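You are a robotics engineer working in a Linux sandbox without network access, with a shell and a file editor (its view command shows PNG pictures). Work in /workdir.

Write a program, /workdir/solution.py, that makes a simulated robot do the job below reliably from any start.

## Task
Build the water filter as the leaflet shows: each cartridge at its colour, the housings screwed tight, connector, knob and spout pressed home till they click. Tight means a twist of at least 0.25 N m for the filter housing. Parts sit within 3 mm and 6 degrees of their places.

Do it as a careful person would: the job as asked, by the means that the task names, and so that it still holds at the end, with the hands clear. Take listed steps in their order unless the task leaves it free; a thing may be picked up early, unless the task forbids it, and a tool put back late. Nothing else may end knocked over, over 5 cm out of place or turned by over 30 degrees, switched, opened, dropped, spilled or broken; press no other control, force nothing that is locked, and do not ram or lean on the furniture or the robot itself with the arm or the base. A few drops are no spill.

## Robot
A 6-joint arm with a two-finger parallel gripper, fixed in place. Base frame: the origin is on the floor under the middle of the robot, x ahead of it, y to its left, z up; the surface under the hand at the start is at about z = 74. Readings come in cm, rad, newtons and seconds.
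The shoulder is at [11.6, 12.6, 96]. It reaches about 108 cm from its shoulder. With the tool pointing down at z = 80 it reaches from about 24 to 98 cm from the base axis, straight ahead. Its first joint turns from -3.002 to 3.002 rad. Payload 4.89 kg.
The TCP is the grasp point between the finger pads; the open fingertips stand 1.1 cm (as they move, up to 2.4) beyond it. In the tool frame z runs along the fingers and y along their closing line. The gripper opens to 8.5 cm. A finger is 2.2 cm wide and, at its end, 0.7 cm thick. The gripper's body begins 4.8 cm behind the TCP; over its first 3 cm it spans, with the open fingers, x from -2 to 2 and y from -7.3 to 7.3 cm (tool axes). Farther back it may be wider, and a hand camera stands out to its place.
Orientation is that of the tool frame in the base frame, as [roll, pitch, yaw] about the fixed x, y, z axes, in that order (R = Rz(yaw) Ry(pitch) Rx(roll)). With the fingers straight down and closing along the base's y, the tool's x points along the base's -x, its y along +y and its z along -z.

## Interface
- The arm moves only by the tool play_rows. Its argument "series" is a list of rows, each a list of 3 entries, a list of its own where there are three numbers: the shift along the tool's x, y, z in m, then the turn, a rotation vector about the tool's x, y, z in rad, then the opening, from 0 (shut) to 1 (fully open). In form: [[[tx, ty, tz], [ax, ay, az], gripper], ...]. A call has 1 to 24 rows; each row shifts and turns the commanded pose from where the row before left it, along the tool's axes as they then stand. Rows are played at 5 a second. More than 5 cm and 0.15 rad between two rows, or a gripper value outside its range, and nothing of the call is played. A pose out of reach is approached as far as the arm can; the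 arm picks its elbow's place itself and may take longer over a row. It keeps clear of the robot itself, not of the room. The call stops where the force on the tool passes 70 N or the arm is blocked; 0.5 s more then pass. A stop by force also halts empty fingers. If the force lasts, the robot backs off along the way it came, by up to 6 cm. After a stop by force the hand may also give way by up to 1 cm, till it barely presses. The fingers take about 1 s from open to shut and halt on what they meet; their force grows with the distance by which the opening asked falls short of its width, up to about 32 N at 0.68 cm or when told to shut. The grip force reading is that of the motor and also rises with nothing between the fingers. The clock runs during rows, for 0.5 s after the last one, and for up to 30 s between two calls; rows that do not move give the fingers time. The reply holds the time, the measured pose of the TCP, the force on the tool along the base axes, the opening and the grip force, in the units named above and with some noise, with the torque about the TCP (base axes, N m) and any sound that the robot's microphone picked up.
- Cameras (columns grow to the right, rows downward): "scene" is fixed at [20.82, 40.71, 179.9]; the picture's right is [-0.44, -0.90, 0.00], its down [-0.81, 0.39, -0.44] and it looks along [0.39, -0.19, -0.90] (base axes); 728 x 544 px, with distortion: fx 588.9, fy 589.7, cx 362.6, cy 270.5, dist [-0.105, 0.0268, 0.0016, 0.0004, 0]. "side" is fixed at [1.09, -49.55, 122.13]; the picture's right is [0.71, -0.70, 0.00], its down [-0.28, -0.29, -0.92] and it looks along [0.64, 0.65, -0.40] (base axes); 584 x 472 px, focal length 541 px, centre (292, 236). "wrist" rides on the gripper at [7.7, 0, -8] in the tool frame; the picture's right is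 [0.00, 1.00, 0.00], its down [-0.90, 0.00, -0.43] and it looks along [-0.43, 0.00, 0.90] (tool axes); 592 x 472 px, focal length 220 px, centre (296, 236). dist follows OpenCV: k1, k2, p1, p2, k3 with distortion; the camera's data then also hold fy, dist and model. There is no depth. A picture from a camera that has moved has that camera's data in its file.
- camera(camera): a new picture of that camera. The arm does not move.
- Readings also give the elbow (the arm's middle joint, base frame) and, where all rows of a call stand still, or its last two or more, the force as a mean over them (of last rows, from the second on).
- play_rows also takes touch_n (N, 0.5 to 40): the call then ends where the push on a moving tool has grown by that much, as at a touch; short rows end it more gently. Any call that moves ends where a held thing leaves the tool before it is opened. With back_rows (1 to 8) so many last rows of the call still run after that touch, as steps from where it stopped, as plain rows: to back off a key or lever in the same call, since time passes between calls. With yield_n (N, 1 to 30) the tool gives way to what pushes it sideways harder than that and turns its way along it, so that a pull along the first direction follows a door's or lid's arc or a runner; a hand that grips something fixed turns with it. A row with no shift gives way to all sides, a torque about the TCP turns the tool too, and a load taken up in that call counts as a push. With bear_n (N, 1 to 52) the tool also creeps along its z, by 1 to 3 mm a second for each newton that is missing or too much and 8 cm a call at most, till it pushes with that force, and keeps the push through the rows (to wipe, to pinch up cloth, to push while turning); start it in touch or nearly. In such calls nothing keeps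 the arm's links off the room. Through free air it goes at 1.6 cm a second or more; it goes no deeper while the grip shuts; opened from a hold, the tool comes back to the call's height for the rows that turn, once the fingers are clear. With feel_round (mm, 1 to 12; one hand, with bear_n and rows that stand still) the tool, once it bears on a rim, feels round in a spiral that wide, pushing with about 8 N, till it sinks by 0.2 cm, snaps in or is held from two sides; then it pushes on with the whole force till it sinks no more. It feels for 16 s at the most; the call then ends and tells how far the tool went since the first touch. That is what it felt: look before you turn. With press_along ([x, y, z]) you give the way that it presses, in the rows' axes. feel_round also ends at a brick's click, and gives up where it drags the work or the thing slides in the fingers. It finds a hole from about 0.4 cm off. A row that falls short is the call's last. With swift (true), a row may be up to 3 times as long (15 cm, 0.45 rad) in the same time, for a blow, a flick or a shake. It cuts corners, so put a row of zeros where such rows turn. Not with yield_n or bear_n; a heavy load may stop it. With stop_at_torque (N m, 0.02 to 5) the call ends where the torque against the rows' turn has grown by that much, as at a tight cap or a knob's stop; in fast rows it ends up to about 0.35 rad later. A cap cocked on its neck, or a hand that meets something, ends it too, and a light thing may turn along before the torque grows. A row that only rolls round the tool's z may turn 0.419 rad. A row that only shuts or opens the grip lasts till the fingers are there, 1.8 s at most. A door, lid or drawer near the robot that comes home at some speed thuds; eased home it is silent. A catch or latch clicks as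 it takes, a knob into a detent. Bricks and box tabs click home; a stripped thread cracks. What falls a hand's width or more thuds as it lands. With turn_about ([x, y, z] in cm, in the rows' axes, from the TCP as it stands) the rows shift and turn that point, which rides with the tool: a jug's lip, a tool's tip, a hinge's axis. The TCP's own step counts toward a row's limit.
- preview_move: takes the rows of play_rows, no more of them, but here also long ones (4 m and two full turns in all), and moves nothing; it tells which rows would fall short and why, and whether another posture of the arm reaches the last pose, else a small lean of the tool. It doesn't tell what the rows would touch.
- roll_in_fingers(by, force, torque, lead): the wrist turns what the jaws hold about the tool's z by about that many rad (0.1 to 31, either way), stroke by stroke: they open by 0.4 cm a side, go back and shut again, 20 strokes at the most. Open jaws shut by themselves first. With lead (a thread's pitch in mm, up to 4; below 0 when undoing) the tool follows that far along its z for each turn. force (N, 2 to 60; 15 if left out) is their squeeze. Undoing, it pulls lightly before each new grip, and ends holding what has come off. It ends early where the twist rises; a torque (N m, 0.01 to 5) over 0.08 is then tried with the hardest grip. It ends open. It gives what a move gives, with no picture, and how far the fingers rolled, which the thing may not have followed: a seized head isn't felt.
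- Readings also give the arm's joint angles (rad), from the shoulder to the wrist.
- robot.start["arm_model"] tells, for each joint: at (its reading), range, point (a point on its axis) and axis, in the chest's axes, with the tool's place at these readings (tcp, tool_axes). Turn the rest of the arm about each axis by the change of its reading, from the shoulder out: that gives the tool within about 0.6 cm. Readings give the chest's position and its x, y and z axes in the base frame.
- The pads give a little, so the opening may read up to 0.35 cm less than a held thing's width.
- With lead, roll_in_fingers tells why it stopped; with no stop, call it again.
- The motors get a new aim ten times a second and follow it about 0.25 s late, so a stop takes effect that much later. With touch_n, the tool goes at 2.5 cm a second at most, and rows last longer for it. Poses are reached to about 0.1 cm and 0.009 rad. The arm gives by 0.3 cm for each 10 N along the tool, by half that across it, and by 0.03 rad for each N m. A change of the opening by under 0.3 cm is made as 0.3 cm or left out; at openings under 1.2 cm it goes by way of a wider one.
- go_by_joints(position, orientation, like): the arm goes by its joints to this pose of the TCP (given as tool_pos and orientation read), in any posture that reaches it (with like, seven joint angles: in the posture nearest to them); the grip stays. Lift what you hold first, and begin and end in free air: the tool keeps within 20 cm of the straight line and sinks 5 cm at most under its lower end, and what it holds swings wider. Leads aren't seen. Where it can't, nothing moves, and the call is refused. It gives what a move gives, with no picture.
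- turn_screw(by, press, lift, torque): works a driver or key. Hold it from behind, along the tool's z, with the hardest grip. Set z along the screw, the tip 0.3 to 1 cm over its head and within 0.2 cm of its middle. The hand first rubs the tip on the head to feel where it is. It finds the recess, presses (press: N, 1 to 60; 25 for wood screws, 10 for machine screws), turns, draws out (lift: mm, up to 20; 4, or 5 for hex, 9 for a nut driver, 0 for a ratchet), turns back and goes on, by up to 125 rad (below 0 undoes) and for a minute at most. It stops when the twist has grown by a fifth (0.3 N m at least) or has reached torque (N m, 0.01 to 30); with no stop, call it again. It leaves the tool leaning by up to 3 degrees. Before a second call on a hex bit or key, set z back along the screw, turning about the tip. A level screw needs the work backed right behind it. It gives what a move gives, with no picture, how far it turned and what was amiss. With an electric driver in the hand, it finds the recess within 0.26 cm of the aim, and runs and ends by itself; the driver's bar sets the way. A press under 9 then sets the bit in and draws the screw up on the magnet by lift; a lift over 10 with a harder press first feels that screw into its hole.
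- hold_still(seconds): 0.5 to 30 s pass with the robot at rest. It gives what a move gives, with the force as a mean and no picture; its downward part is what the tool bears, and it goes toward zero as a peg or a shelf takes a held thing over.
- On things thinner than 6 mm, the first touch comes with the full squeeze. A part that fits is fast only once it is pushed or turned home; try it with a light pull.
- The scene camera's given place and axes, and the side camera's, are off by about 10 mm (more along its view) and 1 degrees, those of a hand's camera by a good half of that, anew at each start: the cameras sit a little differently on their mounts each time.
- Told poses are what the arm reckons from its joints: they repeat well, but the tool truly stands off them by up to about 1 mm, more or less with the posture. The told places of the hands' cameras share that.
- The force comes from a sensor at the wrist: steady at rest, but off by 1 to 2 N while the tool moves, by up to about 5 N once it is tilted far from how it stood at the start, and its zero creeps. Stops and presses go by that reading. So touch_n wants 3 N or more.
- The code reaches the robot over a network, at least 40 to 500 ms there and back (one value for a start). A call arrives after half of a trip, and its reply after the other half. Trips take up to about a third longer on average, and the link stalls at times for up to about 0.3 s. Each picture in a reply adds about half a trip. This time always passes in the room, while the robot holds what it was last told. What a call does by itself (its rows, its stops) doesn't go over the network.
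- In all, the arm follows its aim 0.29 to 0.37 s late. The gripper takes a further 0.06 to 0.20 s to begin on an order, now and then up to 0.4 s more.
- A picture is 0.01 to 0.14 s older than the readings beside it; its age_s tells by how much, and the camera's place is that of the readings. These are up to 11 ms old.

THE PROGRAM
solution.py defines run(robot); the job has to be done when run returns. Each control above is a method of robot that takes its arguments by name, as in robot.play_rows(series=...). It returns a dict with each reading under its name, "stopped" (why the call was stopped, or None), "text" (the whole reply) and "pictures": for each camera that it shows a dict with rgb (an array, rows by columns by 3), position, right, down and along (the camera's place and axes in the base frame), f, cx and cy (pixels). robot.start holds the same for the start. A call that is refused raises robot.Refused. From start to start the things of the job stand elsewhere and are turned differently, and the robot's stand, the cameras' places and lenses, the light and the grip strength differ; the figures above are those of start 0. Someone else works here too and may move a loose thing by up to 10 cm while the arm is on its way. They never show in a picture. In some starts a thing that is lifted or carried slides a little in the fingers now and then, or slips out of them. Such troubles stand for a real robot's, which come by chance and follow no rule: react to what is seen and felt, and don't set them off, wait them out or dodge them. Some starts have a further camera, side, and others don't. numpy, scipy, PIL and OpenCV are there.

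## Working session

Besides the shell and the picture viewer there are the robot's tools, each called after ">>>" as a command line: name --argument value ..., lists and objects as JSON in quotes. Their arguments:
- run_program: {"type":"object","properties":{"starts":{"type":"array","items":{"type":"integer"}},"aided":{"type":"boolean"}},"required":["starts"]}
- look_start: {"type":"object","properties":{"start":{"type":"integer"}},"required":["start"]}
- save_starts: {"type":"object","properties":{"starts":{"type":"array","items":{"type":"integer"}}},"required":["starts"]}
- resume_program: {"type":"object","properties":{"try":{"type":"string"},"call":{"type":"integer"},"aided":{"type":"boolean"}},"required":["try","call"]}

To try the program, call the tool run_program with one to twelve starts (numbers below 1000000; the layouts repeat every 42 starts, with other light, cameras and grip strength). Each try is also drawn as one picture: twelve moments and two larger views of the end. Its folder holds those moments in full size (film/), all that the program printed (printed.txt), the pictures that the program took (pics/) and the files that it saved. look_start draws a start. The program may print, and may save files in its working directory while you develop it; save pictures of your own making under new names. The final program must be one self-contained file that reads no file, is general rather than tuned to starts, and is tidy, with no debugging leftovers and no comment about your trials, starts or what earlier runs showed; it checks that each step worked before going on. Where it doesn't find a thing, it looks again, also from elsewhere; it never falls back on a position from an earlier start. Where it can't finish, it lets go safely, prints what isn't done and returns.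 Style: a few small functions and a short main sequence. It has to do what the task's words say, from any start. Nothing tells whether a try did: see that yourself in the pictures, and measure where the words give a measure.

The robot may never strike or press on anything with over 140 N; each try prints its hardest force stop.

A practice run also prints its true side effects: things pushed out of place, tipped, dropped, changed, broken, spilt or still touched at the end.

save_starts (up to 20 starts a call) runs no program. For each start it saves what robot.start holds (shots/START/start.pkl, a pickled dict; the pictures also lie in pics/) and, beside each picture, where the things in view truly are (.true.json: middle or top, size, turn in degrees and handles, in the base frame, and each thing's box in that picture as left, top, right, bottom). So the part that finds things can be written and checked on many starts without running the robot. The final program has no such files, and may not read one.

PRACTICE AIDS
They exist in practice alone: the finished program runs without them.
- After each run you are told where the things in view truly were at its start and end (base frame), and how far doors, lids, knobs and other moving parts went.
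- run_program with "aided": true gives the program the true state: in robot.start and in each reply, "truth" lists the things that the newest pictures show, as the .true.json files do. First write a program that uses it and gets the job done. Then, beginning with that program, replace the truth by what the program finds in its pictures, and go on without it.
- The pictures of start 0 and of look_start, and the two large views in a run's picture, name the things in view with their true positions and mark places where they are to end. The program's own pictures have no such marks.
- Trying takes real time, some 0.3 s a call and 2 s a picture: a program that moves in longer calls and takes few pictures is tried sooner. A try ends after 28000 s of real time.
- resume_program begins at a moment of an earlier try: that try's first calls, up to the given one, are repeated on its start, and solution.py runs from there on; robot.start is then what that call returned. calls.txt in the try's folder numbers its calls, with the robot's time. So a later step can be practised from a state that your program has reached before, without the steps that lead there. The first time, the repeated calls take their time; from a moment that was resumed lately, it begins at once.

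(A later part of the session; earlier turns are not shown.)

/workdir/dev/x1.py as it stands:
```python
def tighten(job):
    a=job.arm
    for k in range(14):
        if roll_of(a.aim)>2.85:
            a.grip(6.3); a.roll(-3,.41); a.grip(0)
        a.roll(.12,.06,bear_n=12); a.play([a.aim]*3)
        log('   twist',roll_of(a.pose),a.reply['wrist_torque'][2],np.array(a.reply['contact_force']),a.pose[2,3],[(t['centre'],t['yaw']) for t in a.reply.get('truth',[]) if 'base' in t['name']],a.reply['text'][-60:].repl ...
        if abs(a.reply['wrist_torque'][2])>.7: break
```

```bash
cd /workdir; wc -l dev/src/*.py dev/hooks.py dev/x1.py; cat dev/src/10_geometry.py dev/src/20_arm.py
```

```text
   85 dev/src/10_geometry.py
  134 dev/src/20_arm.py
  150 dev/src/30_vision.py
  181 dev/src/35_shapes.py
   59 dev/src/40_find.py
  197 dev/src/45_world.py
  144 dev/src/50_plan.py
  210 dev/src/60_look.py
  229 dev/src/70_work.py
   68 dev/hooks.py
    8 dev/x1.py
 1465 total
"""Builds the water filter: seals, cartridges, caps, housings, knob, connector, collar, spout.

Lengths are in cm, angles in rad and forces in N. A pose is a 4 x 4 matrix in the robot's base frame.
"""
from collections import namedtuple
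from itertools import product

import cv2
import numpy as np
from scipy import ndimage
from scipy.spatial.transform import Rotation

X, Y, Z = np.eye(3)
TABLE = 74.0
BOARD = 1.0


class Setback(Exception):
    """A step went wrong in a way that another attempt may mend."""


# ---------------------------------------------------------------- geometry

def unit(v):
    return v / (np.linalg.norm(v, axis=-1, keepdims=True) + 1e-12)


def turn(vector):
    return Rotation.from_rotvec(vector).as_matrix()


def turn_vector(rotation):
    return Rotation.from_matrix(rotation).as_rotvec()


def heading(angle):
    return np.array([np.cos(angle), np.sin(angle), 0.0])


def bearing(v):
    return np.arctan2(v[1], v[0])


def angle_between(a, b):
    return np.arccos(np.clip(unit(a) @ unit(b), -1, 1))


def pose(place=(0, 0, 0), rotation=np.eye(3)):
    matrix = np.eye(4)
    matrix[:3, :3], matrix[:3, 3] = rotation, place
    return matrix


def inverse(frame):
    return pose(-frame[:3, 3] @ frame[:3, :3], frame[:3, :3].T)


def apply(frame, points):
    return np.asarray(points) @ frame[:3, :3].T + frame[:3, 3]


def shifted(frame, shift):
    return pose(frame[:3, 3] + shift, frame[:3, :3])


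def swing(a, b):
    """The smallest rotation that takes direction a to direction b."""
    normal = np.cross(a, b)
    if np.linalg.norm(normal) < 1e-6:
        normal = np.cross(a, [0.6, 0.8, 0.01])
    return turn(unit(normal) * angle_between(a, b))


def along(place, axis):
    return pose(place, swing(Z, axis))


def between(a, b, share):
    rotation = a[:3, :3] @ turn(share * turn_vector(a[:3, :3].T @ b[:3, :3]))
    return pose(a[:3, 3] + share * (b[:3, 3] - a[:3, 3]), rotation)


def hand_down(yaw, lean=0.0):
    """Tool axes with the fingers down, the camera facing the bearing yaw and the fingers leaning that way."""
    return turn(yaw * Z) @ turn(-lean * Y) @ np.diag([-1.0, 1.0, -1.0])
# ---------------------------------------------------------------- the arm

FULL_OPENING = 8.5
SHOULDER = np.array([6.0, 0.0, 96.0])
REACH = 80.8
ROLL_LIMIT = 2.95
HAND_BALLS = np.array([[8.3, 0, -9.7, 2.6], [5.3, 0, -12, 1.6], [-5, 0, -11.3, 2.5]] + [[0, 0, z, 4.1] for z in (-12.5, -15, -18, -21)])


def tip_depth(opening):
    """How far the fingertips stand beyond the TCP."""
    return np.sqrt(5.75 ** 2 - (opening / 2 - 0.57) ** 2) - 3.3


def wrist_joints(place, pointing):
    """The middles of the three wrist joints, from the forearm out, for a TCP and the way that the fingers point."""
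    last = place - 24.2 * pointing
    span = last - SHOULDER
    side = heading(bearing(span) - np.arcsin(13.4 / max(np.hypot(*span[:2]), 14)) + np.pi / 2)
    middle = last - 10 * unit(np.cross(pointing, side))
    return np.array([middle - 13.4 * side, middle, last])


def roll_of(goal):
    """The last joint's angle at a tool pose."""
    _, middle, last = wrist_joints(goal[:3, 3], goal[:3, 2])
    return np.arctan2((last - middle) @ goal[:3, 1], (middle - last) @ goal[:3, 0])


def rolled(place, pointing, roll):
    """The tool pose with the last joint at a given angle."""
    _, middle, last = wrist_joints(place, pointing)
    x = turn(roll * pointing) @ unit(middle - last)
    return pose(place, np.array([x, np.cross(pointing, x), pointing]).T)


def overreach(goal):
    return np.linalg.norm(wrist_joints(goal[:3, 3], goal[:3, 2])[0] - SHOULDER) - REACH


def arm_balls(tool):
    """Balls (x, y, z, radius) that cover the hand's body and camera, the wrist and the forearm, in that order."""
    first, middle, last = wrist_joints(tool[:3, 3], tool[:3, 2])
    span = np.linalg.norm(first - SHOULDER)
    way, part = (first - SHOULDER) / span, (42.5 ** 2 - 39.2 ** 2 + span ** 2) / (2 * span)
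    elbow = SHOULDER + part * way + np.sqrt(max(42.5 ** 2 - part ** 2, 0)) * unit(Z - way[2] * way)
    links = [last, 1.3 * last - 0.3 * middle, middle, 1.2 * middle - 0.2 * first, (middle + first) / 2, *np.linspace(first, elbow, 8)]
    return np.vstack([np.c_[apply(tool, HAND_BALLS[:, :3]), HAND_BALLS[:, 3]], np.c_[links, np.full(len(links), 5.5)]])


def reachable(goal):
    if overreach(goal) > 0 or abs(roll_of(goal)) > ROLL_LIMIT:
        return False
    balls = arm_balls(goal)
    hand, forearm = balls[:len(HAND_BALLS)], balls[-8:]
    apart = np.linalg.norm(hand[:, None, :3] - forearm[:, :3], axis=2) - hand[:, 3:] - forearm[:, 3]
    return apart.min() > 0.5 and (np.hypot(*(balls[:-7] - [*SHOULDER, 0])[:, :2].T) - balls[:-7, 3]).min() > 12


def drawn_in(goal, spare=0.0):
    """The pose, drawn level toward the robot as far as the arm's reach asks."""
    while overreach(goal) > -spare and np.hypot(*goal[:2, 3]) > 40:
        goal = shifted(goal, -0.4 * heading(bearing(goal[:3, 3] - SHOULDER)))
    return goal


def line(start, goal, step=4.7, swivel=0.135):
    """Poses along a straight move, on which the last joint turns evenly and so never passes its ends."""
    rolls = roll_of(start), roll_of(goal)
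    tilt = turn_vector(swing(start[:3, 2], goal[:3, 2]))
    count = int(np.linalg.norm(goal[:3, 3] - start[:3, 3]) / step) + 1
    while True:
        poses = [start] + [rolled(start[:3, 3] + share * (goal[:3, 3] - start[:3, 3]), turn(share * tilt) @ start[:3, 2],
                                  rolls[0] + share * (rolls[1] - rolls[0])) for share in np.arange(1, count + 1) / count]
        widest = max(np.linalg.norm(turn_vector(a[:3, :3].T @ b[:3, :3])) for a, b in zip(poses, poses[1:]))
        if widest <= swivel:
            return poses[1:]
        count = max(count + 1, int(count * widest / swivel))


class Arm:
    """Plays poses as rows, and keeps the commanded pose and the latest readings."""

    def __init__(self, robot):
        self.robot = robot
        self.asked, self.clicks = FULL_OPENING, 0
        self.read(robot.start)
        self.aim = self.pose

    def read(self, reply):
        self.reply = reply
        self.pose = pose(reply["tool_pos"], Rotation.from_euler("xyz", reply["orientation"]).as_matrix())
        self.opening = reply["opening"]
        self.clicks += "snap" in reply["text"] or "click" in reply["text"]

    def play(self, poses, **options):
        """Plays one row for each pose. Returns why it stopped, or None."""
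        for first in range(0, len(poses), 24):
            rows = []
            for goal in poses[first:first + 24]:
                change = inverse(self.aim) @ goal
                rows.append([(change[:3, 3] / 100).tolist(), turn_vector(change[:3, :3]).tolist(), float(self.asked / FULL_OPENING)])
                self.aim = goal
            self.read(self.robot.play_rows(series=rows, **options))
            if self.reply["stopped"] or "bear_n" in options or np.linalg.norm(self.pose[:3, 3] - self.aim[:3, 3]) > 1.5:
                self.aim = self.pose
            if self.reply["stopped"]:
                return self.reply["stopped"]
        return None

    def move(self, *goals):
        """Goes through free air, with a short rest at each corner."""
        poses = [self.aim]
        for goal in goals:
            if not np.allclose(goal, poses[-1], atol=1e-3):
                poses += line(poses[-1], goal) + [goal]
        stop = self.play(poses[1:] or poses)
        if stop or np.linalg.norm(self.pose[:3, 3] - goals[-1][:3, 3]) > 0.6:
            raise Setback(f"a move fell short: {stop}")

    def feel(self, goal, force, step=0.5):
        """Goes slowly toward a pose. Returns whether something met the hand on the way."""
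        return bool(self.play(line(self.aim, goal, step) + [goal], touch_n=force))

    def roll(self, angle, pace, **options):
        """Turns the tool about its own axis."""
        count = int(abs(angle) / pace) + 1
        return self.play([self.aim @ pose(rotation=turn(angle * k / count * Z)) for k in range(1, count + 1)], **options)

    def grip(self, opening):
        self.asked = min(opening, FULL_OPENING)
        self.play([self.aim])
```

```bash
cd /workdir; cat dev/src/30_vision.py dev/src/35_shapes.py
```

```text
# ---------------------------------------------------------------- pictures and outline fitting

PALM_EDGE = np.array([2.0, 0.0, -4.8])


def gripper_links(opening):
    """The gripper's links on the +y side as (y0, z0, y1, z1, radius, half width in x), in the tool frame."""
    y, tip = opening / 2, tip_depth(opening)
    swung = np.arcsin((y - 0.57) / 5.75)
    knuckle = (3.06 + 3.18 * np.cos(0.57 - swung), -8.35 + 3.18 * np.sin(0.57 - swung))
    return [(y + 0.37, tip - 0.37, y + 0.37, tip - 3.75, 0.37, 1.1),
            (y + 0.7, tip - 2.6, y + 2.55, tip - 5.1, 0.55, 1.4),
            (y + 2.55, tip - 5.1, *knuckle, 0.6, 1.4),
            (*knuckle, 3.06, -8.35, 0.6, 1.4),
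            (y + 0.75, tip - 4.45, 1.32, -7.75, 0.6, 1.95)]


def link_corners(opening):
    for y0, z0, y1, z1, radius, width in gripper_links(opening):
        way = unit(np.array([0, y1 - y0, z1 - z0])) * radius
        across = np.cross(X, way)
        ends = [np.array([0, y0, z0]) - way, np.array([0, y1, z1]) + way]
        corners = np.array([end + a * across + b * width * X for end in ends for a in (1, -1) for b in (1, -1)])
        yield corners
        yield corners * [1, -1, 1]


def camera_pose(picture):
    axes = np.array([picture["right"], picture["down"], picture["along"]]).T
    return pose(picture["position"], Rotation.from_matrix(axes).as_matrix())


class View:
    """A picture with its camera. For the hand's camera, the tool pose, the mount and the opening are given."""

    def __init__(self, picture, tool=None, mount=None, opening=0.0):
        self.focal = np.array([picture["f"], picture.get("fy", picture["f"])])
        self.centre = np.array([picture["cx"], picture["cy"]]) - 0.5
        self.rgb = np.ascontiguousarray(picture["rgb"])
        if "dist" in picture:
            matrix = np.array([[self.focal[0], 0, self.centre[0]], [0, self.focal[1], self.centre[1]], [0, 0, 1]])
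            self.rgb = cv2.undistort(self.rgb, matrix, np.array(picture["dist"], float))
        self.image = cv2.GaussianBlur(np.sqrt(self.rgb.astype(np.float32) / 255), (0, 0), 0.6)
        self.tool, self.opening = tool, opening
        self.place(camera_pose(picture) if tool is None else tool @ mount)

    def place(self, camera):
        self.pose, self.eye = camera, camera[:3, 3]
        self.free = np.ones(self.rgb.shape[:2], np.uint8)
        if self.tool is not None:
            for corners in link_corners(self.opening):
                hull = cv2.convexHull(self.project(apply(self.tool, corners)).clip(-3000, 3000).astype(np.int32))
                cv2.fillConvexPoly(self.free, hull, 0)
            self.free = cv2.erode(self.free, np.ones((7, 7), np.uint8))

    def project(self, points):
        local = (points - self.eye) @ self.pose[:3, :3]
        return local[..., :2] / np.maximum(local[..., 2:], 0.3) * self.focal + self.centre

    def shows(self, points):
        """Which points lie in the picture and not behind the fingers."""
        pixels, size = self.project(points), np.array(self.rgb.shape[1::-1])
        inside = ((pixels > 3) & (pixels < size - 4)).all(-1)
        column, row = np.moveaxis(pixels.clip(0, size - 1).astype(int), -1, 0)
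        clear = self.free[row, column] > 0
        if self.tool is not None:
            clear |= np.abs(apply(inverse(self.tool), points)[..., 1]) < self.opening / 2 - 0.1
            clear &= row < self.project(apply(self.tool, PALM_EDGE))[1]
        return inside & clear


def sample(image, pixels, method=cv2.INTER_LINEAR):
    """The image's values at an array of pixels of any shape."""
    flat = pixels.reshape(-1, 2).astype(np.float32)
    count = len(flat)
    flat = np.resize(flat, (count // 1024 + 1, 1024, 2)) if count else np.zeros((1, 1, 2), np.float32)
    values = cv2.remap(image, flat, None, method, borderMode=cv2.BORDER_REPLICATE)
    return values.reshape(-1, *image.shape[2:])[:count].reshape(*pixels.shape[:-1], *image.shape[2:])


def circle(centre, radius, count):
    """Points of a level circle and their outward directions."""
    angles = (np.arange(count) + 0.5) * 2 * np.pi / count
    outward = np.c_[np.cos(angles), np.sin(angles), np.zeros(count)]
    return np.asarray(centre) + radius * outward, outward


def find_edges(view, points, tangents, outward, polarity, reach):
    """For each outline point: the normal in the picture, the offset along it to the best edge, and its strength."""
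    pixels = view.project(points)
    way = unit(view.project(points + 0.01 * tangents) - pixels)
    normal = way[:, ::-1] * [1, -1]
    normal *= np.where(((view.project(points + 0.01 * outward) - pixels) * normal).sum(1) < 0, -1, 1)[:, None]
    steps = np.arange(-reach - 0.75, reach + 0.76, 0.25)
    lines = pixels[:, None] + steps[:, None] * normal[:, None]
    colours = sum(sample(view.image, lines + k * way[:, None], cv2.INTER_CUBIC) for k in (-1, 0, 1)) / 3
    slope, steps = colours[:, 4:] - colours[:, :-4], steps[2:-2]
    strength = np.linalg.norm(slope, axis=2) * (slope.sum(2) * polarity[:, None] >= 0)
    peaks = (strength[:, 1:-1] >= strength[:, :-2]) & (strength[:, 1:-1] > strength[:, 2:])
    merit = peaks * np.sqrt(strength[:, 1:-1]) * np.exp(-0.7 * (steps[1:-1] / reach) ** 2)
    best, index = merit.argmax(1) + 1, np.arange(len(points))
    before, peak, after = (strength[index, best + k] for k in (-1, 0, 1))
    offset = steps[best] + np.clip(0.125 * (before - after) / (before - 2 * peak + after - 1e-9), -0.25, 0.25)
    return normal, offset, peak * (merit.max(1) > 0)


def edge_equations(shape, frame, view, reach, covers=()):
    """Offsets to the outline's edges in pixels, their weights, and their slopes for moves of thing and camera."""
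    points, tangents, outward, polarity = shape.outline(apply(inverse(frame), view.eye))
    seen = view.shows(apply(frame, points))
    for cover, place in covers:
        seen &= ~cover.hides(apply(inverse(place) @ frame, points), apply(inverse(place), view.eye))
    points, rotation = apply(frame, points[seen]), frame[:3, :3]
    normal, offset, strength = find_edges(view, points, tangents[seen] @ rotation.T, outward[seen] @ rotation.T, polarity[seen], reach)
    local = apply(inverse(view.pose), points)
    slope = normal * view.focal / local[:, 2:]
    slope = np.c_[slope, -(slope * local[:, :2]).sum(1) / local[:, 2]]
    moved = slope @ view.pose[:3, :3].T
    slopes = np.c_[moved, np.cross(points - frame[:3, 3], moved), -slope, -np.cross(local, slope)]
    return offset, np.clip((strength - 0.008) / 0.04, 0, 1), slopes


def fit(shape, frame, views, slack, reaches=(5, 4, 3, 2, 1.5, 1.5), mount=None, covers=()):
    """Moves a shape until its outline lies on the pictures' edges.

    slack tells how far it may shift and turn about the base axes, as six standard deviations or as a covariance.
    With a mount, the hand camera's place is fitted too. covers are round things, as (shape, pose), that may hide
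    edges. Returns the pose, the share of the outline that lies on edges, and the mount.
    """
    stiffness = np.diag(np.r_[np.zeros(6), [1.0] * 3, [2500.0] * 3] * (1 if mount is not None else 1e12))
    stiffness[:6, :6] = np.linalg.inv(slack if np.ndim(slack) == 2 else np.diag(np.square(slack)))
    total, match = np.zeros(12), 0.0
    for reach in reaches:
        offset, weight, slopes = map(np.concatenate, zip(*(edge_equations(shape, frame, view, reach, covers) for view in views)))
        if len(offset) < 12:
            return frame, 0.0, mount
        change = np.zeros(12)
        for scale in np.array([1, 0.5, 0.3, 0.3]) * reach:
            trust = 0.5 * weight / (1 + ((offset - slopes @ change) / scale) ** 2) ** 2
            change = np.linalg.solve(slopes.T @ (slopes * trust[:, None]) + stiffness, slopes.T @ (trust * offset) - stiffness @ total)
        total += change
        match = np.mean(weight * (np.abs(offset - slopes @ change) < 0.9))
        frame = pose(frame[:3, 3] + change[:3], turn(change[3:6]) @ frame[:3, :3])
        if mount is not None:
            mount = mount @ pose(change[6:9], turn(change[9:]))
            for view in views:
                view.place(view.tool @ mount)
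    return frame, match, mount


# ---------------------------------------------------------------- the shapes

def stroke(start, end, polarity=0, spacing=0.8):
    """A straight edge. The polarity is 1 where it is brighter on its right, -1 where darker and 0 where unknown."""
    start, span = np.array(start, float), np.subtract(end, start)
    count = int(np.linalg.norm(span) / spacing) + 1
    tangents = np.tile(unit(span), (count, 1))
    return start + np.outer((np.arange(count) + 0.5) / count, span), tangents, unit(np.cross(tangents, Z)), np.full(count, polarity)


def rim(centre, radius, count, polarity=0):
    points, outward = circle(centre, radius, count)
    return points, np.cross(Z, outward), outward, np.full(count, polarity)


def border(length, width, height, polarity, corner=0.5):
    """The four edges of a level rectangle."""
    x, y = length / 2, width / 2
    sides = [([corner - x, -y], [x - corner, -y]), ([x, corner - y], [x, y - corner])]
    return [stroke([*(sign * np.array(a)), height], [*(sign * np.array(b)), height], polarity) for a, b in sides for sign in (1, -1)]


class Wire:
    """A shape whose edges are the same from wherever it is seen."""

    def __init__(self, *edges):
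        self.edges = tuple(map(np.concatenate, zip(*edges)))

    def outline(self, eye):
        return self.edges


class Block:
    """A box between two corners."""

    def __init__(self, low, high):
        self.middle, self.half = np.add(high, low) / 2, np.subtract(high, low) / 2

    def distance(self, points):
        beyond = np.abs(points - self.middle) - self.half
        return np.linalg.norm(np.maximum(beyond, 0), axis=-1) + np.minimum(beyond.max(-1), 0)


class Lathe:
    """A round part: cylinders (bottom, top, radius) stacked along z, and the radius of a hole through them."""

    def __init__(self, pieces, hole=0.0, spacing=0.25):
        self.pieces, self.hole = np.array(pieces, float), hole
        self.bottom, self.top, self.radius = self.pieces[:, 0].min(), self.pieces[:, 1].max(), self.pieces[:, 2].max()
        rims = [(z, r) for bottom, top, r in pieces for z in (bottom, top)
                if not any(low <= z <= high and wider > r for low, high, wider in pieces)]
        rims += [(z, hole) for z in (self.bottom, self.top) if hole]
        self.rim_points, self.rim_outward = map(np.vstack, zip(*(circle(z * Z, r, int(2 * np.pi * r / spacing) + 4) for z, r in rims)))
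        self.heights, self.radii = np.array([(z, r) for bottom, top, r in pieces for z in np.arange(bottom + spacing / 2, top, spacing)]).T
        bottom, top, radius = pieces[-1]
        levels = np.linspace(bottom, top, 9)[1::2] if hole < 0.5 * radius else [top - 0.15]
        self.core = np.vstack([circle(z * Z, (radius + hole) / 2, 32 // len(levels))[0] for z in levels])

    def distance(self, points):
        across = np.hypot(points[..., :1], points[..., 1:2]) - self.pieces[:, 2]
        beyond = np.maximum(self.pieces[:, 0] - points[..., 2:], points[..., 2:] - self.pieces[:, 1])
        solid = (np.hypot(np.maximum(across, 0), np.maximum(beyond, 0)) + np.minimum(np.maximum(across, beyond), 0)).min(-1)
        return np.maximum(solid, self.hole - np.hypot(points[..., 0], points[..., 1])) if self.hole else solid

    def hides(self, points, eye, margin=-0.02):
        """Which points the part covers as seen from the eye, all in the part's frame."""
        ray = eye - points
        a = (ray[:, :2] ** 2).sum(1)[:, None] + 1e-9
        b = (ray[:, :2] * points[:, :2]).sum(1)[:, None] / a
        square = b ** 2 - ((points[:, :2] ** 2).sum(1)[:, None] - (self.pieces[:, 2] + margin) ** 2) / a
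        root = np.sqrt(np.maximum(square, 0))
        low, high = ((self.pieces[:, k] + sign * margin - points[:, 2:]) / (ray[:, 2:] + 1e-9) for k, sign in ((0, -1), (1, 1)))
        enter = np.maximum(np.maximum(-b - root, np.minimum(low, high)), 0)
        leave = np.minimum(np.minimum(-b + root, np.maximum(low, high)), 1)
        walled = np.maximum(*(np.linalg.norm(points[:, None, :2] + share[..., None] * ray[:, None, :2], axis=2) for share in (enter, leave)))
        return ((enter < leave) & (walled > self.hole - margin)).any(1)

    def outline(self, eye):
        graze = np.arccos(np.minimum(self.radii / (np.hypot(*eye[:2]) + 1e-9), 1))
        angles = bearing(eye) + np.r_[graze, -graze]
        sides = np.c_[np.cos(angles), np.sin(angles), 0 * angles]
        points = np.vstack([self.rim_points, sides * np.tile(self.radii, 2)[:, None] + np.outer(np.tile(self.heights, 2), Z)])
        tangents = np.vstack([np.cross(Z, self.rim_outward), np.tile(Z, (len(sides), 1))])
        seen = ~self.hides(points, eye) & np.r_[np.ones(len(self.rim_points), bool), np.tile(graze > 0.1, 2)]
        return points[seen], tangents[seen], np.vstack([self.rim_outward, sides])[seen], np.zeros(seen.sum())


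class Tube:
    """A bent tube, given by points on its middle line."""

    def __init__(self, line, radius):
        self.core, self.radius, self.tangents = line, radius, unit(np.gradient(line, axis=0))

    def distance(self, points):
        return np.linalg.norm(points[..., None, :] - self.core[::2], axis=-1).min(-1) - self.radius - 0.05

    def outline(self, eye):
        across = np.cross(self.tangents, unit(eye - self.core))
        seen = np.tile(np.linalg.norm(across, axis=1) > 0.35, 2)
        outward = np.vstack([unit(across), -unit(across)])
        points = np.tile(self.core, (2, 1)) + self.radius * outward
        return points[seen], np.tile(self.tangents, (2, 1))[seen], outward[seen], np.zeros(seen.sum())


# ---------------------------------------------------------------- the kit

# Places on the filter's base, whose x runs from the IN port to the knob and whose y points to its back.
DECK = 2.8
NECKS = [np.array([x, 0.0, 4.4]) for x in (-11.2, -2.7, 5.8)]
PORT = np.array([-16.65, 0.0, 4.0])
SOCKET = np.array([12.0, 1.6, 5.0])
STEM = np.array([16.0, -1.8, 4.2])
NECK_RIMS = [rim(neck, 2.02, 48, 1) for neck in NECKS]
SMALL_RIMS = [rim(PORT, 0.5, 14, 1), rim(PORT, 0.9, 20), rim(SOCKET, 0.6, 20, 1), rim(STEM, 0.35, 10)]
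BASE_BORDER = border(37.05, 9.52, 2.5, -1)

RAIL = 0.7
SPOUT_HOLDER = np.array([8.0, -1.35, BOARD])
LEAFLET_LEAN = 0.47
LEAFLET_SIDE = 9 * turn(-LEAFLET_LEAN * X) @ Z

# The things that stay where they are: their edges, and their solids as (shape, pose).
FURNISHINGS = {
    "base": (Wire(*NECK_RIMS, *SMALL_RIMS, *BASE_BORDER),
             [(Block([-18.5, -4.75, 0], [18.5, 4.75, DECK]), pose())]
             + [(Lathe([(DECK - place[2], 0, radius)]), pose(place))
                for place, radius in zip(NECKS + [PORT, SOCKET, STEM], [2.3, 2.3, 2.3, 0.9, 0.9, 0.35])]),
    "seal board": (Wire(*border(21, 24, BOARD, -1)),
                   [(Block([-10.5, -12, 0], [10.5, 12, BOARD]), pose())]
                   + [(Block([-10.2, -0.3, 0], [10.2, 0.3, RAIL - 0.12]), pose([0, y, BOARD])) for y in (-9.3, -6.7)]),
    "spout board": (Wire(*border(23, 24, BOARD, -1)),
                    [(Block([-11.5, -12, 0], [11.5, 12, BOARD]), pose()),
                     (Lathe([(0, 1.0, 0.9)]), pose([-8, -8, BOARD])), (Lathe([(0, 1.7, 1.0)]), pose(SPOUT_HOLDER))]),
    "leaflet": (Wire(stroke([-21, 0, 0.15], [21, 0, 0.15], -1), stroke(21 * X, 21 * X + LEAFLET_SIDE, -1),
                     stroke(LEAFLET_SIDE - 21 * X, -21 * X, -1)),
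                [(Block([-21.3, -0.3, 0], [21.3, 20, 30.2]), pose(rotation=turn(-LEAFLET_LEAN * X)))]),
    "basket": (Wire(*border(22.4, 31.3, 7.2, 0, 3)), [(Block([-11.7, -16.2, 0], [11.7, 16.2, 9.0]), pose())]),
    "wall": (Wire(stroke([0, -25, 0], [0, 25, 0])), [(Block([-20, -80, 0], [0, 80, 100]), pose())]),
}

SPOUT_LINE = np.array([[0, 0, z] for z in np.arange(4.0, 12.65, 0.3)]
                      + [[0, 2.8 * np.cos(a) - 2.8, 12.65 + 2.8 * np.sin(a)] for a in np.linspace(0, np.pi, 30)]
                      + [[0, -5.6, z] for z in (12.3, 12.0)])
SPOUT = Tube(SPOUT_LINE, 0.58)
SPOUT_BOX = Block([-0.8, -6.3, 0], [0.8, 1.0, 16.1])
HOUSING = Lathe([(-4.9, -3.3, 2.82), (-3.3, 4.75, 2.65)], spacing=0.35)
CARTRIDGE = Lathe([(-4.25, 4.25, 1.85)], hole=0.58, spacing=0.3)
CAP = Lathe([(-0.6, 0.45, 2.19)])
SEAL = Lathe([(-0.2, 0.2, 2.75)], hole=2.35)
KNOB = Lathe([(-0.9, 0.8, 1.32)], spacing=0.2)
CONNECTOR = Lathe([(-1.95, -0.83, 0.5), (0.35, 1.92, 0.49), (-0.83, 0.35, 0.92)], spacing=0.15)
COLLAR = Lathe([(-0.6, 0.0, 1.68), (0.0, 0.6, 1.41)], hole=0.94, spacing=0.2)

# Each kind of part: how many there are, its shape, the width that the jaws take, the stretch of its axis where they
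# take it, and its tint beside the table's with the spread of that tint: (log red/green, log blue/green, log brightness).
Kind = namedtuple("Kind", "count shape width stretch tint spread")
KINDS = {
    "housing": Kind(3, HOUSING, 5.3, (1.2, 4.6), (-0.30, 0.29, 0.3), (0.08, 0.07, 0.45)),
    "sediment cartridge": Kind(1, CARTRIDGE, 3.7, (0.8, 4.2), (-0.15, 0.12, 0.45), (0.04, 0.04, 0.4)),
    "carbon cartridge": Kind(1, CARTRIDGE, 3.7, (0.8, 4.2), (-0.19, 0.29, -0.8), (0.06, 0.06, 0.35)),
    "mineral cartridge": Kind(1, CARTRIDGE, 3.7, (0.8, 4.2), (-0.72, -0.15, -0.2), (0.17, 0.1, 0.5)),
    "cap": Kind(3, CAP, 4.38, (-0.55, 0.45), (-0.69, 0.77, -0.2), (0.17, 0.17, 0.5)),
    "seal": Kind(3, SEAL, 0.6, (-0.2, 0.2), (0.52, 0.06, -0.35), (0.2, 0.1, 0.5)),
    "knob": Kind(1, KNOB, 2.64, (-0.85, 0.7), (-0.22, 0.30, -0.47), (0.06, 0.06, 0.4)),
    "connector": Kind(1, CONNECTOR, 1.84, (-0.8, 0.32), (-0.62, 0.72, 0.0), (0.17, 0.17, 0.5)),
    "collar": Kind(1, COLLAR, 3.3, (-0.6, 0.05), (-0.17, 0.23, 0.1), (0.07, 0.07, 0.6)),
    "spout": Kind(1, SPOUT, 1.16, (11.2, 14.0), (-0.17, 0.23, 0.1), (0.12, 0.12, 0.8)),
}
BOARD_TINT = np.array([-0.08, 0.04, 0.5])

# The leaflet's steps in their order: the part, where its origin ends on the base, how far above that it enters,
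# and the push that sends it home.
Step = namedtuple("Step", "name home lead push")
STEPS = ([Step("seal", neck - 1.4 * Z, 1.6, 0) for neck in NECKS]
         + [Step(f"{filling} cartridge", neck + 2.65 * Z, 2.4, 0) for filling, neck in zip(("sediment", "carbon", "mineral"), NECKS)]
         + [Step("cap", neck + 6.6 * Z, 0.9, 0) for neck in NECKS]
         + [Step("housing", neck + 4.6 * Z, 7.5, 0) for neck in NECKS]
         + [Step("knob", STEM - 0.3 * Z, 1.2, 25), Step("connector", PORT + 0.83 * Z, 1.12, 25),
            Step("collar", SOCKET - 1.6 * Z, 2.2, 0), Step("spout", SOCKET - 2.25 * Z, 2.25, 22)])
```

```bash
cd /workdir; cat dev/src/40_find.py dev/src/45_world.py
```

```text
# ---------------------------------------------------------------- finding things

class Plan:
    """A level grid of places on the table, between two corners given in a frame."""

    def __init__(self, frame, low, high, cell):
        self.frame, self.low, self.cell = frame, np.array(low, float), cell
        x, y = np.meshgrid(np.arange(low[0], high[0], cell), np.arange(low[1], high[1], cell))
        self.points, self.shape = apply(frame, np.dstack([x, y, 0 * x])), x.shape

    def peaks(self, merit, apart, count):
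        """The places and grid indices of the highest local maxima."""
        top = (merit == ndimage.maximum_filter(merit, 2 * int(apart / self.cell) + 1)) & (merit > 0)
        cells = np.argwhere(top)[np.argsort(-merit[top])[:count]]
        return [(self.points[tuple(cell)], tuple(cell)) for cell in cells]


def edge_evidence(views, plan, height):
    """How clearly the pictures get brighter at each place on a level plane, in each of 16 directions."""
    points = plan.points + height * Z
    ways = np.array([heading(angle)[:2] for angle in np.arange(16) * np.pi / 8], np.float32)
    total, count = np.zeros((*plan.shape, 16), np.float32), np.full(plan.shape, 0.5, np.float32)
    for view in views:
        nearness = np.minimum(1, (35 / np.linalg.norm(points - view.eye, axis=2)) ** 2) * view.shows(points) if view.tool is not None \
            else view.shows(points)
        if nearness.any():
            grey = sample(cv2.GaussianBlur(view.image.mean(2), (0, 0), 1.0), view.project(points))
            slope = np.dstack(np.gradient(grey)[::-1])
            size = np.linalg.norm(slope, axis=2, keepdims=True)
            total += np.maximum(slope / (size + 1e-6) @ ways.T, 0) ** 6 * size / (size + 0.015) * nearness[..., None].astype(np.float32)
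            count += nearness
    return np.moveaxis(total / count[..., None], 2, 0)


def search(wire, views, plan, yaws, count):
    """The poses on the table at which a shape's edges are best borne out."""
    points, _, outward, polarity = (part[::len(wire.edges[0]) // 90 + 1] for part in wire.edges)
    margin = int(np.linalg.norm(points[:, :2], axis=1).max() / plan.cell) + 1
    wide = Plan(plan.frame, plan.low - margin * plan.cell, plan.low + (np.array(plan.shape[::-1]) + margin) * plan.cell, plan.cell)
    levels = np.round(points[:, 2] / 0.6) * 0.6
    evidence = {level: edge_evidence(views, wide, level) for level in set(levels)}
    merit = np.zeros((len(yaws), *plan.shape), np.float32)
    for layer, yaw in zip(merit, yaws):
        cells = np.round(points @ turn(yaw * Z).T / plan.cell).astype(int) + margin
        for (column, row, _), way, sign, level in zip(cells, outward, polarity, levels):
            facing = int(np.round((bearing(way) + yaw) * 8 / np.pi))
            for side in ([0, 8], [0], [8])[sign]:
                layer += evidence[level][(facing + side) % 16, row:row + plan.shape[0], column:column + plan.shape[1]]
    return [pose(place, plan.frame[:3, :3] @ turn(yaws[merit[:, row, column].argmax()] * Z))
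            for place, (row, column) in plan.peaks(merit.max(0), 2.0, count)]


def find_wire(wire, views, plan, yaws, height_slack=0.1):
    """The best pose of a shape that stands on the table, and the share of its edges that were found."""
    slack = [1, 1, height_slack, 0.003, 0.003, 0.05]
    fits = [fit(wire, frame, views, slack)[:2] for frame in search(wire, views, plan, yaws, 3)]
    return max(fits, key=lambda result: result[1], default=(None, 0.0))


class Part:
    """A part with its pose, and how well the pictures bore that out."""

    def __init__(self, name, frame, score=0.0):
        self.name, self.shape, self.pose, self.score = name, KINDS[name].shape, frame, score
        self.fitted = False

    @property
    def place(self):
        return self.pose[:3, 3]

    @property
    def axis(self):
        return self.pose[:3, 2]


class World:
    """Where the furnishings and the parts are believed to be."""

    def __init__(self):
        self.frames, self.parts = {}, []

    def missing(self, name):
        return KINDS[name].count - sum(part.name == name for part in self.parts)

    def solids(self, but=None):
        fixed = [(shape, frame @ place) for name, frame in self.frames.items() for shape, place in FURNISHINGS[name][1]]
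        return fixed + [(SPOUT_BOX if part.shape is SPOUT else part.shape, part.pose) for part in self.parts if part is not but]

    def room(self, points, but=None, most=1.5):
        """The distance from each point to the nearest thing other than the table."""
        low, high = points.reshape(-1, 3).min(0), points.reshape(-1, 3).max(0)
        room = np.full(points.shape[:-1], float(most))
        for shape, frame in self.solids(but):
            back = inverse(frame)
            if shape.distance(apply(back, (low + high) / 2)) < np.linalg.norm(high - low) / 2 + most:
                room = np.minimum(room, shape.distance(apply(back, points)))
        return room

    def clearance(self, points, but=None, most=1.5):
        return np.minimum(self.room(points, but, most), points[..., 2] - self.frames["base"][2, 3])

    def covers(self, place, but=None, within=9):
        """The round things around a place."""
        return [(shape, frame) for shape, frame in self.solids(but)
                if isinstance(shape, Lathe) and np.linalg.norm(frame[:2, 3] - place[:2]) < within]

    def ground(self, points):
        """The height over the table of what a part would lie on at these places."""
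        height = np.zeros(points.shape[:-1])
        for name in [name for name in ("seal board", "spout board", "base") if name in self.frames]:
            block = FURNISHINGS[name][1][0][0]
            inside = (np.abs(apply(inverse(self.frames[name]), points)[..., :2]) < block.half[:2]).all(-1)
            height[inside] = 2 * block.half[2]
            if name == "seal board":
                height[inside & (np.abs(apply(inverse(self.frames[name]), points)[..., 1] + 8) < 3.2)] += RAIL
        return height


def tints(view, pixels):
    logs = np.log(sample(view.image, pixels) ** 2 + 0.02)
    return np.stack([logs[..., 0] - logs[..., 1], logs[..., 2] - logs[..., 1], logs.mean(-1)], -1)


def table_tint(world, view):
    """The tint that the bare table has in a picture."""
    points = Plan(pose([*view.eye[:2], TABLE]), (-36, -36), (36, 36), 1.5).points.reshape(-1, 3)
    height = world.ground(points)
    points = points + np.outer(height, Z)
    bare = view.shows(points) & (world.room(points + 2 * Z) > 0.9) & (np.hypot(*(points - view.eye)[:, :2].T) < 1.2 * (view.eye[2] - TABLE))
    found = tints(view, view.project(points[bare])) - np.outer(height[bare], BOARD_TINT)
    warmth = found[:, 0] - found[:, 1]
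    return np.median(found[warmth >= np.percentile(warmth, 30)], axis=0) if len(found) > 10 else np.array([0.25, -0.25, -1.0])


def likeness(name, tint):
    """How likely a tint beside the table's belongs to a kind of part rather than to wood."""
    kind, warmth, cast = KINDS[name], tint[..., 0] - tint[..., 1], tint[..., 0] + tint[..., 1]
    own = np.exp(-0.5 * (((tint - kind.tint) / kind.spread) ** 2).sum(-1))
    wood = np.exp(-0.5 * ((np.maximum(np.abs(warmth + 0.06) - 0.06, 0) / 0.05) ** 2 + (cast / 0.1) ** 2))
    return own / (own + wood + 0.05)


def postures(shape):
    """The ways in which a part may rest at the origin, in groups: on an end, on its side, leaning on an edge."""
    slim = shape.top - shape.bottom > 2 * shape.radius
    groups = [[pose(-shape.bottom * Z)], [along(shape.radius * Z, heading(angle)) for angle in np.arange(16) * np.pi / 16]]
    lift = 0.42 * shape.radius - 0.9 * shape.bottom
    return groups if slim else groups + [[pose(lift * Z, turn(0.43 * heading(angle))) for angle in np.arange(8) * np.pi / 4]]


LEVELS = np.array([0.3, 0.9, 1.4, 2.0, 2.8, 4.0, 6.0, 8.0])


def colour_evidence(world, views, plan, names):
    """For each kind, how much the places at each level over the ground look like it from all sides."""
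    ground = plan.points + world.ground(plan.points)[..., None] * Z
    evidence = np.zeros((len(names), len(LEVELS), *plan.shape), np.float32)
    for index, level in enumerate(LEVELS):
        points, total, count = ground + level * Z, evidence[:, index], np.full(plan.shape, 0.1)
        for view in views:
            distance = np.linalg.norm(points - view.eye, axis=2)
            seen = view.shows(points) & (distance < 2 * (view.eye[2] - TABLE))
            weight = (25 / np.maximum(distance[seen], 20)) ** 2
            tint = tints(view, view.project(points[seen])) - view.table
            count[seen] += weight
            total[:, seen] += [weight * likeness(name, tint) for name in names]
        total /= count
    return dict(zip(names, evidence))


def template_merit(shape, rest, evidence, cell):
    """For each place: the evidence inside the upper half of a part that rests there, less that around it."""
    steps = np.arange(-16, 17) * cell
    levels = np.flatnonzero(LEVELS > 0.7 * rest[2, 3])
    z, y, x = np.meshgrid(LEVELS[levels], steps, steps, indexing="ij")
    distance = shape.distance(apply(inverse(rest), np.stack([x, y, z], -1)))
    inside = distance < 0
    used = np.flatnonzero(inside.any((1, 2)))
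    gap = np.array([ndimage.distance_transform_edt(~inside[k]) * cell for k in used])
    around = (gap > 0.5) & (gap < 1.3)
    kernels = inside[used] / inside.sum() - 0.8 * around / around.sum()
    return sum(cv2.filter2D(evidence[level], -1, kernel, borderType=cv2.BORDER_REPLICATE) for level, kernel in zip(levels[used], kernels))


def guesses(world, name, evidence, plan):
    """Poses at which the colours speak for a part."""
    kind, found = KINDS[name], []
    ground = plan.points + world.ground(plan.points)[..., None] * Z
    vacant = world.room(ground + 1.5 * Z) > 0
    for rests in postures(kind.shape):
        merit = np.array([template_merit(kind.shape, rest, evidence, plan.cell) for rest in rests])
        for _, (row, column) in plan.peaks(merit.max(0) * vacant - 0.08, 1.5, world.missing(name) + 2):
            for rest in [rests[k] for k in np.argsort(-merit[:, row, column])[:2]]:
                frame = pose(ground[row, column], plan.frame[:3, :3]) @ rest
                found += [frame, frame @ pose(rotation=turn(np.pi * X))][:2 if len(kind.shape.pieces) > 1 else 1]
    return found


def near_views(views, place, count=5):
    seen = [view for view in views if view.shows(place[None])[0]]
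    return sorted(seen, key=lambda view: np.linalg.norm(view.eye - place))[:count]


def colour_match(name, frame, views):
    points = apply(frame, KINDS[name].shape.core)
    seen = [likeness(name, tints(view, view.project(points[view.shows(points)])) - view.table) for view in views]
    return np.concatenate(seen).mean() if sum(map(len, seen)) else 0.0


def examine(name, guess, views, covers=(), slack=(0.7, 0.7, 0.4, 0.2, 0.2, 0.2), reaches=(6, 5, 4, 3, 2, 1.5)):
    """Fits a part near a guess, and scores it by edges and colours."""
    views = near_views(views, guess[:3, 3])
    if not views:
        return Part(name, guess)
    frame, match, _ = fit(KINDS[name].shape, guess, views, slack, reaches, covers=covers)
    return Part(name, frame, match * np.sqrt(colour_match(name, frame, views)))


def polish(world, part, views):
    """The best of several fits that begin around a part's pose. A part that stands on level ground is set straight."""
    dice, covers = np.random.default_rng(0), world.covers(part.place, part)
    part = examine(part.name, part.pose, views, covers)
    for trial in range(10):
        flip = turn(np.pi * X * (trial % 3 == 0 and len(part.shape.pieces) > 1))
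        guess = pose(part.place + dice.normal(0, 0.3, 3), turn(dice.normal(0, 0.15, 3)) @ part.pose[:3, :3] @ flip)
        part = max(part, examine(part.name, guess, views, covers), key=lambda option: option.score)
    if isinstance(part.shape, Lathe) and abs(part.axis[2]) > 0.96:
        heights = world.ground(circle(part.place, part.shape.radius - 0.2, 16)[0])
        ground, up = world.frames["base"][2, 3] + heights.max(), np.sign(part.axis[2]) * Z
        if abs(part.place[2] + part.shape.bottom - ground) < 0.4 and np.mean(heights == heights.max()) > 0.5:
            level = along([*part.place[:2], ground - part.shape.bottom], up)
            straight = examine(part.name, level, views, covers, (0.3, 0.3, 0.05, 0.002, 0.002, 0.002), (3, 2, 1.5))
            part = straight if straight.score > 0.88 * part.score else part
    return part


def find_parts(world, views, plan, names, least=0.35):
    """Adds to the world the missing parts of some kinds that the pictures show on a plan, and returns them."""
    evidence, found = colour_evidence(world, views, plan, names), []
    for name in sorted(names, key=list(KINDS).index):
        ranked = sorted((examine(name, guess, views) for guess in guesses(world, name, evidence[name], plan)), key=lambda p: -p.score)
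        distinct = [part for k, part in enumerate(ranked) if all(np.linalg.norm(part.place - other.place) > 1.5 for other in ranked[:k])]
        polished = [polish(world, part, views) for part in distinct[:world.missing(name) + 1] if part.score > 0.2]
        for part in sorted(polished, key=lambda option: -option.score):
            if part.score > least and world.missing(name) and np.mean(world.room(apply(part.pose, part.shape.core)) < 0) < 0.15:
                world.parts.append(part)
                found.append(part)
    return found


def find_spout(world, views):
    """Looks for the spout in its holder, turned any way."""
    starts = [world.frames["spout board"] @ pose(SPOUT_HOLDER, turn(yaw * Z) @ turn(0.077 * X)) for yaw in np.arange(0, 2 * np.pi, 0.2)]
    return max((examine("spout", start, views) for start in starts), key=lambda part: part.score)
```

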